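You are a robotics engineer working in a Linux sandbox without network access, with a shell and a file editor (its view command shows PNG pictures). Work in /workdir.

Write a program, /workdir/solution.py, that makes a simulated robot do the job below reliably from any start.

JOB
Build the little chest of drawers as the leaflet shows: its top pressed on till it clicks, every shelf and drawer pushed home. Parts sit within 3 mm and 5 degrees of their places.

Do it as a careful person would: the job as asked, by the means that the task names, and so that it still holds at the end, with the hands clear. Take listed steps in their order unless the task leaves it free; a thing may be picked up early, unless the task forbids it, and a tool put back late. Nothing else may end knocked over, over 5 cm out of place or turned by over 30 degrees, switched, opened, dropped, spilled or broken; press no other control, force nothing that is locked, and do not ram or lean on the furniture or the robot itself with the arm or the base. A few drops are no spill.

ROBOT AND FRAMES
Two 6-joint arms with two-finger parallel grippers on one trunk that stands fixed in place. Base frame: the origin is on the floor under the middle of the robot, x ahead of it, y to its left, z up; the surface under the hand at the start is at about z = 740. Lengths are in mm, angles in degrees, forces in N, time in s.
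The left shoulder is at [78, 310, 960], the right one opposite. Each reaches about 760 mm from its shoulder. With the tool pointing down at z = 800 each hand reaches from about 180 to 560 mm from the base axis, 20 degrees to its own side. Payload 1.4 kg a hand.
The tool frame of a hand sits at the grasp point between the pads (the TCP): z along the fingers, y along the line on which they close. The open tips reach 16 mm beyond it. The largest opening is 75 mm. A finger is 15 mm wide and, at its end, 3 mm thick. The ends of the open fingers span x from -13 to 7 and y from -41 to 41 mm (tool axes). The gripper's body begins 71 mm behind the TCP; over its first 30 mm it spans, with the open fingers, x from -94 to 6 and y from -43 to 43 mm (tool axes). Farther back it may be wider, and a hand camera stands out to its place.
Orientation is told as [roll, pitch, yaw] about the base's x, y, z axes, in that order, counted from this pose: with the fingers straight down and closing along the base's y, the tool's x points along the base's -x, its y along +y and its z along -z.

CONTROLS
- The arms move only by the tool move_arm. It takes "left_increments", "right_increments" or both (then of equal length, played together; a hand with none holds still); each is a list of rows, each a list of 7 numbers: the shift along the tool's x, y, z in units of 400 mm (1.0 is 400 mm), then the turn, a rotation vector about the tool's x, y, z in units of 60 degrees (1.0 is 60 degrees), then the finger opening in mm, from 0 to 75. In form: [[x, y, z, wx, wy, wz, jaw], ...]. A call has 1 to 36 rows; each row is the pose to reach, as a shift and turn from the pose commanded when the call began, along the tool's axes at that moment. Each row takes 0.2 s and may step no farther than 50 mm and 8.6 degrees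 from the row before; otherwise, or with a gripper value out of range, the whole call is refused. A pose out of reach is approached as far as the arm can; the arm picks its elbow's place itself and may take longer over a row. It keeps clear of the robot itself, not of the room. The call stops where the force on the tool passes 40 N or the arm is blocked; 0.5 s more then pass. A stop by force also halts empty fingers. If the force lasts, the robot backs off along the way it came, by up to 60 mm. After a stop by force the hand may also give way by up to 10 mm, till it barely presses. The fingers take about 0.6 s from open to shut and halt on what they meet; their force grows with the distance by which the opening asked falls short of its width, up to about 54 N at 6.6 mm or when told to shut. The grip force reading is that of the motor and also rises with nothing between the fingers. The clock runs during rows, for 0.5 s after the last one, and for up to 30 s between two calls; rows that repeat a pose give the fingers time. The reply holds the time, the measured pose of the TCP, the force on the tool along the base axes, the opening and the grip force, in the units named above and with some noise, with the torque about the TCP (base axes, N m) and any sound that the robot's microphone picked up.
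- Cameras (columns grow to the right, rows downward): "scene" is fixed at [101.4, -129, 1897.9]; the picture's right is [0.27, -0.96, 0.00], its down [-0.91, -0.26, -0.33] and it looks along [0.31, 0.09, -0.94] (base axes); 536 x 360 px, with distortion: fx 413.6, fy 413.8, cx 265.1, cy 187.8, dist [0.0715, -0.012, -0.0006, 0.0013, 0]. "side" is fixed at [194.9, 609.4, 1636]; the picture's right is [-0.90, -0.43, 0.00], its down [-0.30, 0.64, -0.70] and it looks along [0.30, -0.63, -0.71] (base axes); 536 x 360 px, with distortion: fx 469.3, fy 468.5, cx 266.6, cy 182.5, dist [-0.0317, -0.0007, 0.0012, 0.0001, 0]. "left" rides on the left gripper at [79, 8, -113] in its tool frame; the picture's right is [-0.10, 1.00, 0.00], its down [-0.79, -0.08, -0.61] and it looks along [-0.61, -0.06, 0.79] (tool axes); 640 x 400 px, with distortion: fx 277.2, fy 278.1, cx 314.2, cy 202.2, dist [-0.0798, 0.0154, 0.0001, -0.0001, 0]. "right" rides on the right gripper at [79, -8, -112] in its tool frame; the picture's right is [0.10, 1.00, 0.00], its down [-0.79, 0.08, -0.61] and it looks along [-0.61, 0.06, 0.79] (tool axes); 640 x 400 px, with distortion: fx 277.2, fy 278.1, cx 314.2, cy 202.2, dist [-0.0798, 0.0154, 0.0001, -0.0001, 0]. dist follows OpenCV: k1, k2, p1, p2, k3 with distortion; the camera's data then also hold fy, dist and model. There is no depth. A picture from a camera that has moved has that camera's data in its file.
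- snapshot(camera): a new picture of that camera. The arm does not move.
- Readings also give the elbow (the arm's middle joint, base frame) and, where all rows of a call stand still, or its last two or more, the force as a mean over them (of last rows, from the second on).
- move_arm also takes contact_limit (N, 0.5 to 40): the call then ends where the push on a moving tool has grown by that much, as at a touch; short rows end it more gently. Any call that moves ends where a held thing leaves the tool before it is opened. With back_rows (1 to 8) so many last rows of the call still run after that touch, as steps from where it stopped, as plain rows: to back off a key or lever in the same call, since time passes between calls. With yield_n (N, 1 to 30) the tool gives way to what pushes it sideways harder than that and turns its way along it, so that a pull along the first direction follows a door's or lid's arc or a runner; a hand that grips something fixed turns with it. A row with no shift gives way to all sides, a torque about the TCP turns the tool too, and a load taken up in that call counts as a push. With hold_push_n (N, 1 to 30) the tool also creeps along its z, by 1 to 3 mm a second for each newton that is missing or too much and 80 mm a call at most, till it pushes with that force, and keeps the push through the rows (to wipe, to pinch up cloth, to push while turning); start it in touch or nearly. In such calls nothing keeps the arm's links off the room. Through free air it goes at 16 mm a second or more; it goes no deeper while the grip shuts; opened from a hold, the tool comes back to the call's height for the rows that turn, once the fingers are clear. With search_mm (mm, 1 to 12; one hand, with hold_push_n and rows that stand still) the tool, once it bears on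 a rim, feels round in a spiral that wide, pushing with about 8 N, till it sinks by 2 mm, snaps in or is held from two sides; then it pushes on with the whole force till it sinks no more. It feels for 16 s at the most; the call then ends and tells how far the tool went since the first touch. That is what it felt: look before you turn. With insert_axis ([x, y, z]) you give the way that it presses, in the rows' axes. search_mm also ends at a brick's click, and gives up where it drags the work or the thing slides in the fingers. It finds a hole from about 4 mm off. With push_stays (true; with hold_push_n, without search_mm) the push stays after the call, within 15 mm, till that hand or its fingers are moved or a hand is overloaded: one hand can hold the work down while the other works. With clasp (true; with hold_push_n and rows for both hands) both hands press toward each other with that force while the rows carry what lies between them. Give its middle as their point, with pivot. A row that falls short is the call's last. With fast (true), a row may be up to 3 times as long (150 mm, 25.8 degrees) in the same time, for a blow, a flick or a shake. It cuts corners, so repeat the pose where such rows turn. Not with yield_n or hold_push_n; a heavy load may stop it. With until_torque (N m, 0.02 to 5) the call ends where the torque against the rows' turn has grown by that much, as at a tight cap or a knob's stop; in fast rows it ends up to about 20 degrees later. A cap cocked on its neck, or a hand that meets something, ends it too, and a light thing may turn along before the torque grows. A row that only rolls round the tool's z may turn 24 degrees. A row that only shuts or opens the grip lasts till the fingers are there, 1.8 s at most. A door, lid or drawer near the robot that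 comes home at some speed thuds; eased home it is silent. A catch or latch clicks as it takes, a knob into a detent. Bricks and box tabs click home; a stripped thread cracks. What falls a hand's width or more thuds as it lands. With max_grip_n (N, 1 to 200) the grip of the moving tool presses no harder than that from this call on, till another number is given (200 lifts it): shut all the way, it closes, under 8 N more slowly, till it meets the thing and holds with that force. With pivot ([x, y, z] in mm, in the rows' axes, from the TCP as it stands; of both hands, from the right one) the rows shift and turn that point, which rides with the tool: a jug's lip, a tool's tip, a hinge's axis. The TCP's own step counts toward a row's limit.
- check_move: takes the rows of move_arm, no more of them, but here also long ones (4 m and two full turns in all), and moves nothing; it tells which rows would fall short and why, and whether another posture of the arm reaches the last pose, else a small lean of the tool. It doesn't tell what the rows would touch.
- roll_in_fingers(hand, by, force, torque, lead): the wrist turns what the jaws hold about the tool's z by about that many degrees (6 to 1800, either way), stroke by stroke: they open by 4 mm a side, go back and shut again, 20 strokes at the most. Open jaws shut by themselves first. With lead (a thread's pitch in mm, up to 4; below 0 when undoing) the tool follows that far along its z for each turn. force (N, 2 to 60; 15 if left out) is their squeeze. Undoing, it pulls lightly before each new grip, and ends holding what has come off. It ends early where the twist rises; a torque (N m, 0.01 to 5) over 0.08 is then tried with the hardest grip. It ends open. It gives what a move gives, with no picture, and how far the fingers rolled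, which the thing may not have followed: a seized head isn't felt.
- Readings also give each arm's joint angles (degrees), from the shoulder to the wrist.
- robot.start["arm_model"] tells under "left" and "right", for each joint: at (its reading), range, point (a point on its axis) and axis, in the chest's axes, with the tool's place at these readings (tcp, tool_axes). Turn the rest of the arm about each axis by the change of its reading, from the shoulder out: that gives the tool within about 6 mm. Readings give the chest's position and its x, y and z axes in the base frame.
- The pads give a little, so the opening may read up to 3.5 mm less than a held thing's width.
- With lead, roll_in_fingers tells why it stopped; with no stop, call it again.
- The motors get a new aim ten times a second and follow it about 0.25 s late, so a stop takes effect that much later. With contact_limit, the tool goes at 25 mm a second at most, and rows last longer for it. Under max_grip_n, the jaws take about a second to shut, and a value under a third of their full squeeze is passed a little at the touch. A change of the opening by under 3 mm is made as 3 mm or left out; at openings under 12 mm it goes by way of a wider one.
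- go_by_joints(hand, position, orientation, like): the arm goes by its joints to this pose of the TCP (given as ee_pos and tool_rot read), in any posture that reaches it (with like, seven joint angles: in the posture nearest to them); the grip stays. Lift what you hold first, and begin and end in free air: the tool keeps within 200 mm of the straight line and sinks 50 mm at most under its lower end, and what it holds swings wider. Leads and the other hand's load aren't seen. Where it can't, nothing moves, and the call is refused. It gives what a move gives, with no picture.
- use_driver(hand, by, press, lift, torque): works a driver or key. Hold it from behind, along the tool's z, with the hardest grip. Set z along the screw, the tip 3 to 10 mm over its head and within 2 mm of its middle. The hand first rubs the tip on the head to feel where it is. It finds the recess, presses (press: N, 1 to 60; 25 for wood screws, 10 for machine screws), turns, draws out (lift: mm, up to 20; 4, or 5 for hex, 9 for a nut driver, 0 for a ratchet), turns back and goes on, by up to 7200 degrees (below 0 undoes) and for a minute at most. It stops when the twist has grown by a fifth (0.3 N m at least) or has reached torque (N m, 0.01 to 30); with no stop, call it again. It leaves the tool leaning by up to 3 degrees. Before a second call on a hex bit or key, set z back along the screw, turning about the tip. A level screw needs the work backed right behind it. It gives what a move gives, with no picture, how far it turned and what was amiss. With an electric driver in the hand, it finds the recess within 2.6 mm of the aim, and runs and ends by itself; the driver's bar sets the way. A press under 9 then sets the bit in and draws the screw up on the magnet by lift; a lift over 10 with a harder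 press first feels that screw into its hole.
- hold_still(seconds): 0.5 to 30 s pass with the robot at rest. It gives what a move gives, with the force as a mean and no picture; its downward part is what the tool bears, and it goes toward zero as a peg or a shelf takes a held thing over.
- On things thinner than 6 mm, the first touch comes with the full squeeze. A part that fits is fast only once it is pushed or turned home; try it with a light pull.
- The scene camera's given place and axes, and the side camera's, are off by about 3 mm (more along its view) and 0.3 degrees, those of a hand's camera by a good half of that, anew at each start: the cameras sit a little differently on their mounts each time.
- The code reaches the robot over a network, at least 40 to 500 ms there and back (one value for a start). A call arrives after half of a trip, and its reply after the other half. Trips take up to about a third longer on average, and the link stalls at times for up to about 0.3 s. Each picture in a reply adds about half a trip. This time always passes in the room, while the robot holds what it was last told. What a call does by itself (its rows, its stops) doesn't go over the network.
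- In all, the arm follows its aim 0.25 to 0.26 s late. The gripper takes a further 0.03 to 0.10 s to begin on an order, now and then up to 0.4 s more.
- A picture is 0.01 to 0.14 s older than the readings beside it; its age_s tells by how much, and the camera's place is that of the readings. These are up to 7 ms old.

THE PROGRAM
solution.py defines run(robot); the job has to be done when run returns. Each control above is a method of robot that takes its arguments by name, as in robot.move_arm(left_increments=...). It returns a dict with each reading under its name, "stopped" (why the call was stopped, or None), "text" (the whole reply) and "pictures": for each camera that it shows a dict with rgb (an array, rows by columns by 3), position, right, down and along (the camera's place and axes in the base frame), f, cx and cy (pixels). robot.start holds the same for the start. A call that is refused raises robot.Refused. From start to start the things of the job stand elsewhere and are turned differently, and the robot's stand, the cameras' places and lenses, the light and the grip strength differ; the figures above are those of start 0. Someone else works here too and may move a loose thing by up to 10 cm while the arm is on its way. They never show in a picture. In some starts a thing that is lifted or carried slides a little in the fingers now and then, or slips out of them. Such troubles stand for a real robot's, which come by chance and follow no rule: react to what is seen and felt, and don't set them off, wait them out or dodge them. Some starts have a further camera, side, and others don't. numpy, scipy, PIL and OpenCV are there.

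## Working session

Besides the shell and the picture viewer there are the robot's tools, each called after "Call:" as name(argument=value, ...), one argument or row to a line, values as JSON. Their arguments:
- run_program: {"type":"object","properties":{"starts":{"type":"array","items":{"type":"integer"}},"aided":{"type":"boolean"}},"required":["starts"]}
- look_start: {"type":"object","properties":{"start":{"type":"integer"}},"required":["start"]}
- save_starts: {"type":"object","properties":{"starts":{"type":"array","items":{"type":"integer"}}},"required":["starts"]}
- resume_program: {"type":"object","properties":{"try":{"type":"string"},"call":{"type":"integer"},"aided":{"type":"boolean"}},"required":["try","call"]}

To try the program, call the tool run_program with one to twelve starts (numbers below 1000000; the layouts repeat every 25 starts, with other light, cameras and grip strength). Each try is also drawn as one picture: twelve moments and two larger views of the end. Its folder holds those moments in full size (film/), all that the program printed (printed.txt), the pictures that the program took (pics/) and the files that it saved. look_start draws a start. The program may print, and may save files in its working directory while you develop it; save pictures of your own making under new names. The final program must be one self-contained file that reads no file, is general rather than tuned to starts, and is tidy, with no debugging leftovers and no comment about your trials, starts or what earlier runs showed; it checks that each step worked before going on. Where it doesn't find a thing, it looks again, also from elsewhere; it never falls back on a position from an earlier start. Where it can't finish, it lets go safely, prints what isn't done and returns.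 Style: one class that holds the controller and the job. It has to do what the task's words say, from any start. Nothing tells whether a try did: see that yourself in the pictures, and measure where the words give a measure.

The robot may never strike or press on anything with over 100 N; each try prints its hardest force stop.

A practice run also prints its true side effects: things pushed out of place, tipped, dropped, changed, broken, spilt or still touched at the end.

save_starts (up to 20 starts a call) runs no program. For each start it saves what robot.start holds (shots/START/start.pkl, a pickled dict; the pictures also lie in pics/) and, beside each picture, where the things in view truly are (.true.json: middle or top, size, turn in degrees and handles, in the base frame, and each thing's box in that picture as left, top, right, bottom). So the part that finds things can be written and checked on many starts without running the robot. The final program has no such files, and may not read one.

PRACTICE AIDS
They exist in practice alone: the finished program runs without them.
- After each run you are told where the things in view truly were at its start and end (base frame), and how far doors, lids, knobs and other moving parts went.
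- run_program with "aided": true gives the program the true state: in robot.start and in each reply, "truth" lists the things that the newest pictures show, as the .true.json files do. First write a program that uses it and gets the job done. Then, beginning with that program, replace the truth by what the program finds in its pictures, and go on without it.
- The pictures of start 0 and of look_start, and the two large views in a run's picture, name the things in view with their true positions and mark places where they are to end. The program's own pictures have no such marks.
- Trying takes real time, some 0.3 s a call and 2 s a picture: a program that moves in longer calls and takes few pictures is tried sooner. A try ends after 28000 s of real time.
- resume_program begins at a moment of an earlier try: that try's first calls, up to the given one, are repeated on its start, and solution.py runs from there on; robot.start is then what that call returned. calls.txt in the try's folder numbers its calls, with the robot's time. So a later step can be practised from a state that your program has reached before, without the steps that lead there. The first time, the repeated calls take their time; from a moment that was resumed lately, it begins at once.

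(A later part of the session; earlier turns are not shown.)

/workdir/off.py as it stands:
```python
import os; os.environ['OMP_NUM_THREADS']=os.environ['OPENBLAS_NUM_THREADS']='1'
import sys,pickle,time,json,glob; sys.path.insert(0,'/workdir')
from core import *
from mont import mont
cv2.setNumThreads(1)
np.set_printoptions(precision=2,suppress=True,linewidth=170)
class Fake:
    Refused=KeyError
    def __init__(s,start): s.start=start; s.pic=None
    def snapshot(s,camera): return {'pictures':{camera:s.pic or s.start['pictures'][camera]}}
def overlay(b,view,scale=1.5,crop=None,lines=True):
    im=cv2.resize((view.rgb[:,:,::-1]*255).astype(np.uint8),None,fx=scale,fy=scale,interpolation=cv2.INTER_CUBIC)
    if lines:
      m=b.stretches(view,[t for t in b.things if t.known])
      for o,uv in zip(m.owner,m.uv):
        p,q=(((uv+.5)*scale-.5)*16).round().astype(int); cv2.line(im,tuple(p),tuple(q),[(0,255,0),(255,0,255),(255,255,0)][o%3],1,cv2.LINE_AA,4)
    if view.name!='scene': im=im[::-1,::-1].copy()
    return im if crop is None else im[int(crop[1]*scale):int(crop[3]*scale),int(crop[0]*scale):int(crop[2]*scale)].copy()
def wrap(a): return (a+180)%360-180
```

```bash
cd /workdir && md5sum solution.py cand_064.py && cp solution.py final_064.py && sed -n 1,25p tmp/g1.py; ls runs/064_start2353
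```

```text
59d98afac5042405d938ccdbdb85e757  solution.py
59d98afac5042405d938ccdbdb85e757  cand_064.py
import sys; sys.path.insert(0,'/workdir'); sys.path.insert(0,'/workdir/tmp')
from off import *
def load_end(run):
    b=ChestBuilder.__new__(ChestBuilder); b.__dict__.update(pickle.loads(open(glob.glob('runs/%s/ck_end_*'%run)[0],'rb').read()))
    for t in b.things: t.shape=SHAPES[t.kind]
    return b
if __name__=='__main__':
  for run,kind in (('2263','divider'),('2264','left side'),('2265','left side'),('2266','back'),('2269','back')):
    b=load_end('046_start'+run); d=[t for t in b.things if t.kind==kind][0]; F=b.place(d)
    print(run,kind,d.known,apply(F,middle(kind)).round(),'up',F[2,:3].round(2))
    base=all_grips(kind)
    for slant in (0,12,-12,24,-24,36,-36):
        ch=[SimpleNamespace(tool=g.tool@at(z=8)@at(roll=slant)@at(z=-8),opening=g.opening,width=g.width,worth=1) for g in base]
        o=' slant %3d'%slant
        for arm in b.arms:
            m=b.grip_merits(arm,d,ch,F); k=m.argmax(); r=b.reach_margin(arm,F@np.array([g.tool for g in ch]))
            o+=' | %s best %.1f n>0 %d reach>0 %d w%d p%s z%s'%(arm.hand,m[k],(m>0).sum(),(r>0).sum(),ch[k].width,ch[k].tool[:3,3].round(),(F@ch[k].tool)[:3,2].round(1))
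        print(o,flush=True)
calls.txt
film
film.png
pics
printed.txt
solution.py
```

View /workdir/runs/064_start2353/film.png

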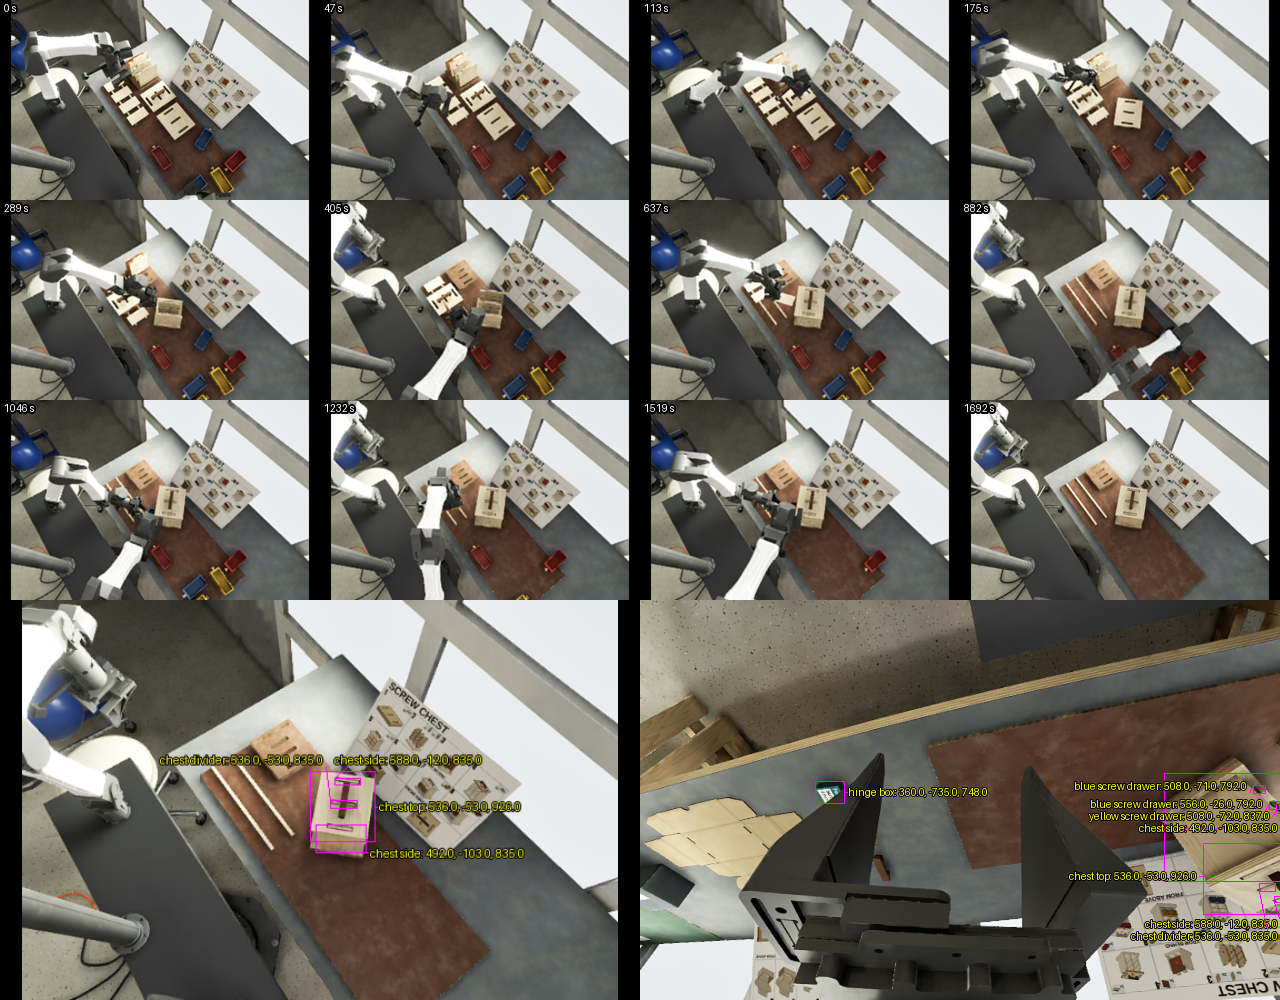

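```bash
cd /workdir && cat > tmp/m64.py <<'EOF'
import numpy as np
# order: side, divider, side, back, 4 shelves, 6 drawers, top (x y), then the turn
D={2348:("583 -116 535 -162 497 -215 582 -203 558 -137 514 -187 558 -137 514 -187 509 -183 552 -133 552 -133 509 -183 552 -134 509 -183 535 -161",-131),
2349:("597 -77 543 -115 496 -163 583 -163 568 -95 518 -138 568 -95 518 -138 565 -89 514 -132 514 -132 564 -89 565 -89 514 -132 543 -115",-140),
2350:("586 -63 535 -104 491 -154 577 -149 559 -82 512 -127 559 -82 512 -127 555 -77 507 -122 554 -77 507 -122 507 -122 555 -77 534 -104",-136.4),
2351:("587 -11 536 -54 494 -105 581 -97 560 -31 514 -78 560 -31 514 -78 555 -26 509 -73 509 -73 555 -26 555 -26 509 -73 536 -54",-134.6),
2352:("581 -112 530 -154 488 -205 574 -198 554 -132 508 -178 554 -132 508 -178 503 -174 550 -126 550 -126 503 -174 550 -126 502 -174 530 -154",-135),
2353:("588 -12 536 -53 492 -103 580 -98 560 -32 513 -76 560 -31 513 -77 556 -26 508 -71 555 -26 508 -72 508 -72 556 -26 536 -53",-136),
2354:("584 -115 533 -158 490 -208 577 -202 557 -136 510 -181 556 -135 510 -181 505 -177 552 -130 552 -130 505 -177 552 -130 505 -177 532 -157",-135.2),
2355:("586 -41 532 -79 486 -127 572 -127 557 -59 507 -101 557 -59 507 -102 503 -96 553 -53 503 -96 553 -53 553 -53 503 -96 532 -79",-139),
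2356:("587 -37 533 -76 488 -124 575 -122 559 -55 509 -99 559 -55 510 -99 505 -93 555 -49 554 -50 505 -93 555 -49 506 -93 533 -76",-138),
2357:("556 -24 502 -62 456 -109 542 -109 528 -42 478 -84 528 -41 478 -84 474 -78 524 -36 474 -78 523 -36 474 -78 524 -36 502 -61",-140),
2358:("575 -93 529 -140 492 -196 577 -180 550 -116 509 -166 550 -116 509 -167 544 -111 503 -163 544 -112 503 -163 503 -163 545 -111 529 -140",-129),
2359:("534 -44 483 -86 441 -137 527 -130 507 -64 460 -110 506 -64 460 -110 502 -58 455 -106 502 -58 456 -105 503 -58 456 -105 483 -86",-135)}
# places in the chest's frame: depth toward the back, distance from the middle
want=np.array([(6,66),(0,0),(6,66),(61.6,0)]+[(.5,33)]*4+[(-7,33)]*6+[(0,0)])
for s,(t,turn) in D.items():
    p=np.array(t.split(),float).reshape(-1,2); a=np.radians(turn+90); R=np.array([[np.cos(a),-np.sin(a)],[np.sin(a),np.cos(a)]])
    q=(p-p[1])@R; q[:,1]=abs(q[:,1]); e=np.linalg.norm(q-want,axis=1); print(s,'worst %.1f mm'%e.max(),'shelves',q[4:8,0].round(1),'drawers',q[8:14,0].round(1))
EOF
python tmp/m64.py; cat runs/064_start23*/printed.txt; cmp runs/064_start2359/solution.py solution.py && echo same; grep -n "open(\|pickle\|truth" solution.py
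```

```text
2348 worst 1.6 mm shelves [1.  0.6 1.  0.6] drawers [-5.8 -6.2 -6.2 -5.8 -5.5 -5.8]
2349 worst 1.4 mm shelves [0.7 1.5 0.7 1.5] drawers [-5.8 -5.6 -5.6 -6.4 -5.8 -5.6]
2350 worst 1.2 mm shelves [0.6 0.8 0.6 0.8] drawers [-5.8 -6.3 -6.4 -6.3 -6.3 -5.8]
2351 worst 1.2 mm shelves [0.9 1.2 0.9 1.2] drawers [-6.1 -5.9 -5.9 -6.1 -6.1 -5.9]
2352 worst 2.1 mm shelves [1.4 1.4 1.4 1.4] drawers [-4.9 -5.7 -5.7 -4.9 -5.7 -5.7]
2353 worst 1.6 mm shelves [1.6 0.6 0.8 1.3] drawers [-5.5 -6.5 -6.2 -5.8 -5.8 -5.5]
2354 worst 1.4 mm shelves [ 1.3  0.1 -0.1  0.1] drawers [-6.2 -6.5 -6.5 -6.2 -6.5 -6.2]
2355 worst 1.6 mm shelves [1.3 0.2 1.3 1. ] drawers [-6.2 -5.8 -6.2 -5.8 -5.8 -6.2]
2356 worst 2.2 mm shelves [1.8 1.  1.8 1.7] drawers [-6.1 -5.3 -5.3 -6.1 -5.3 -5.4]
2357 worst 1.8 mm shelves [1.4 1.4 0.6 1.4] drawers [-5.7 -5.8 -5.7 -6.4 -5.7 -5.8]
2358 worst 2.1 mm shelves [1.2 0.8 1.2 1.4] drawers [-6.6 -5.7 -6.  -5.7 -5.7 -5.8]
2359 worst 1.6 mm shelves [1.4 0.7 0.7 0.7] drawers [-6.4 -5.7 -6.4 -5.7 -5.7 -5.7]
While trying to slide a blue drawer in, the drawer is not where it was.
While trying to slide a red drawer in, the drawer is not where it was.
While trying to slide a blue drawer in, the drawer slipped.
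While trying to slide a wood shelf in, the shelf slipped.
While trying to slide a blue drawer in, the drawer is not where it was.
same
```

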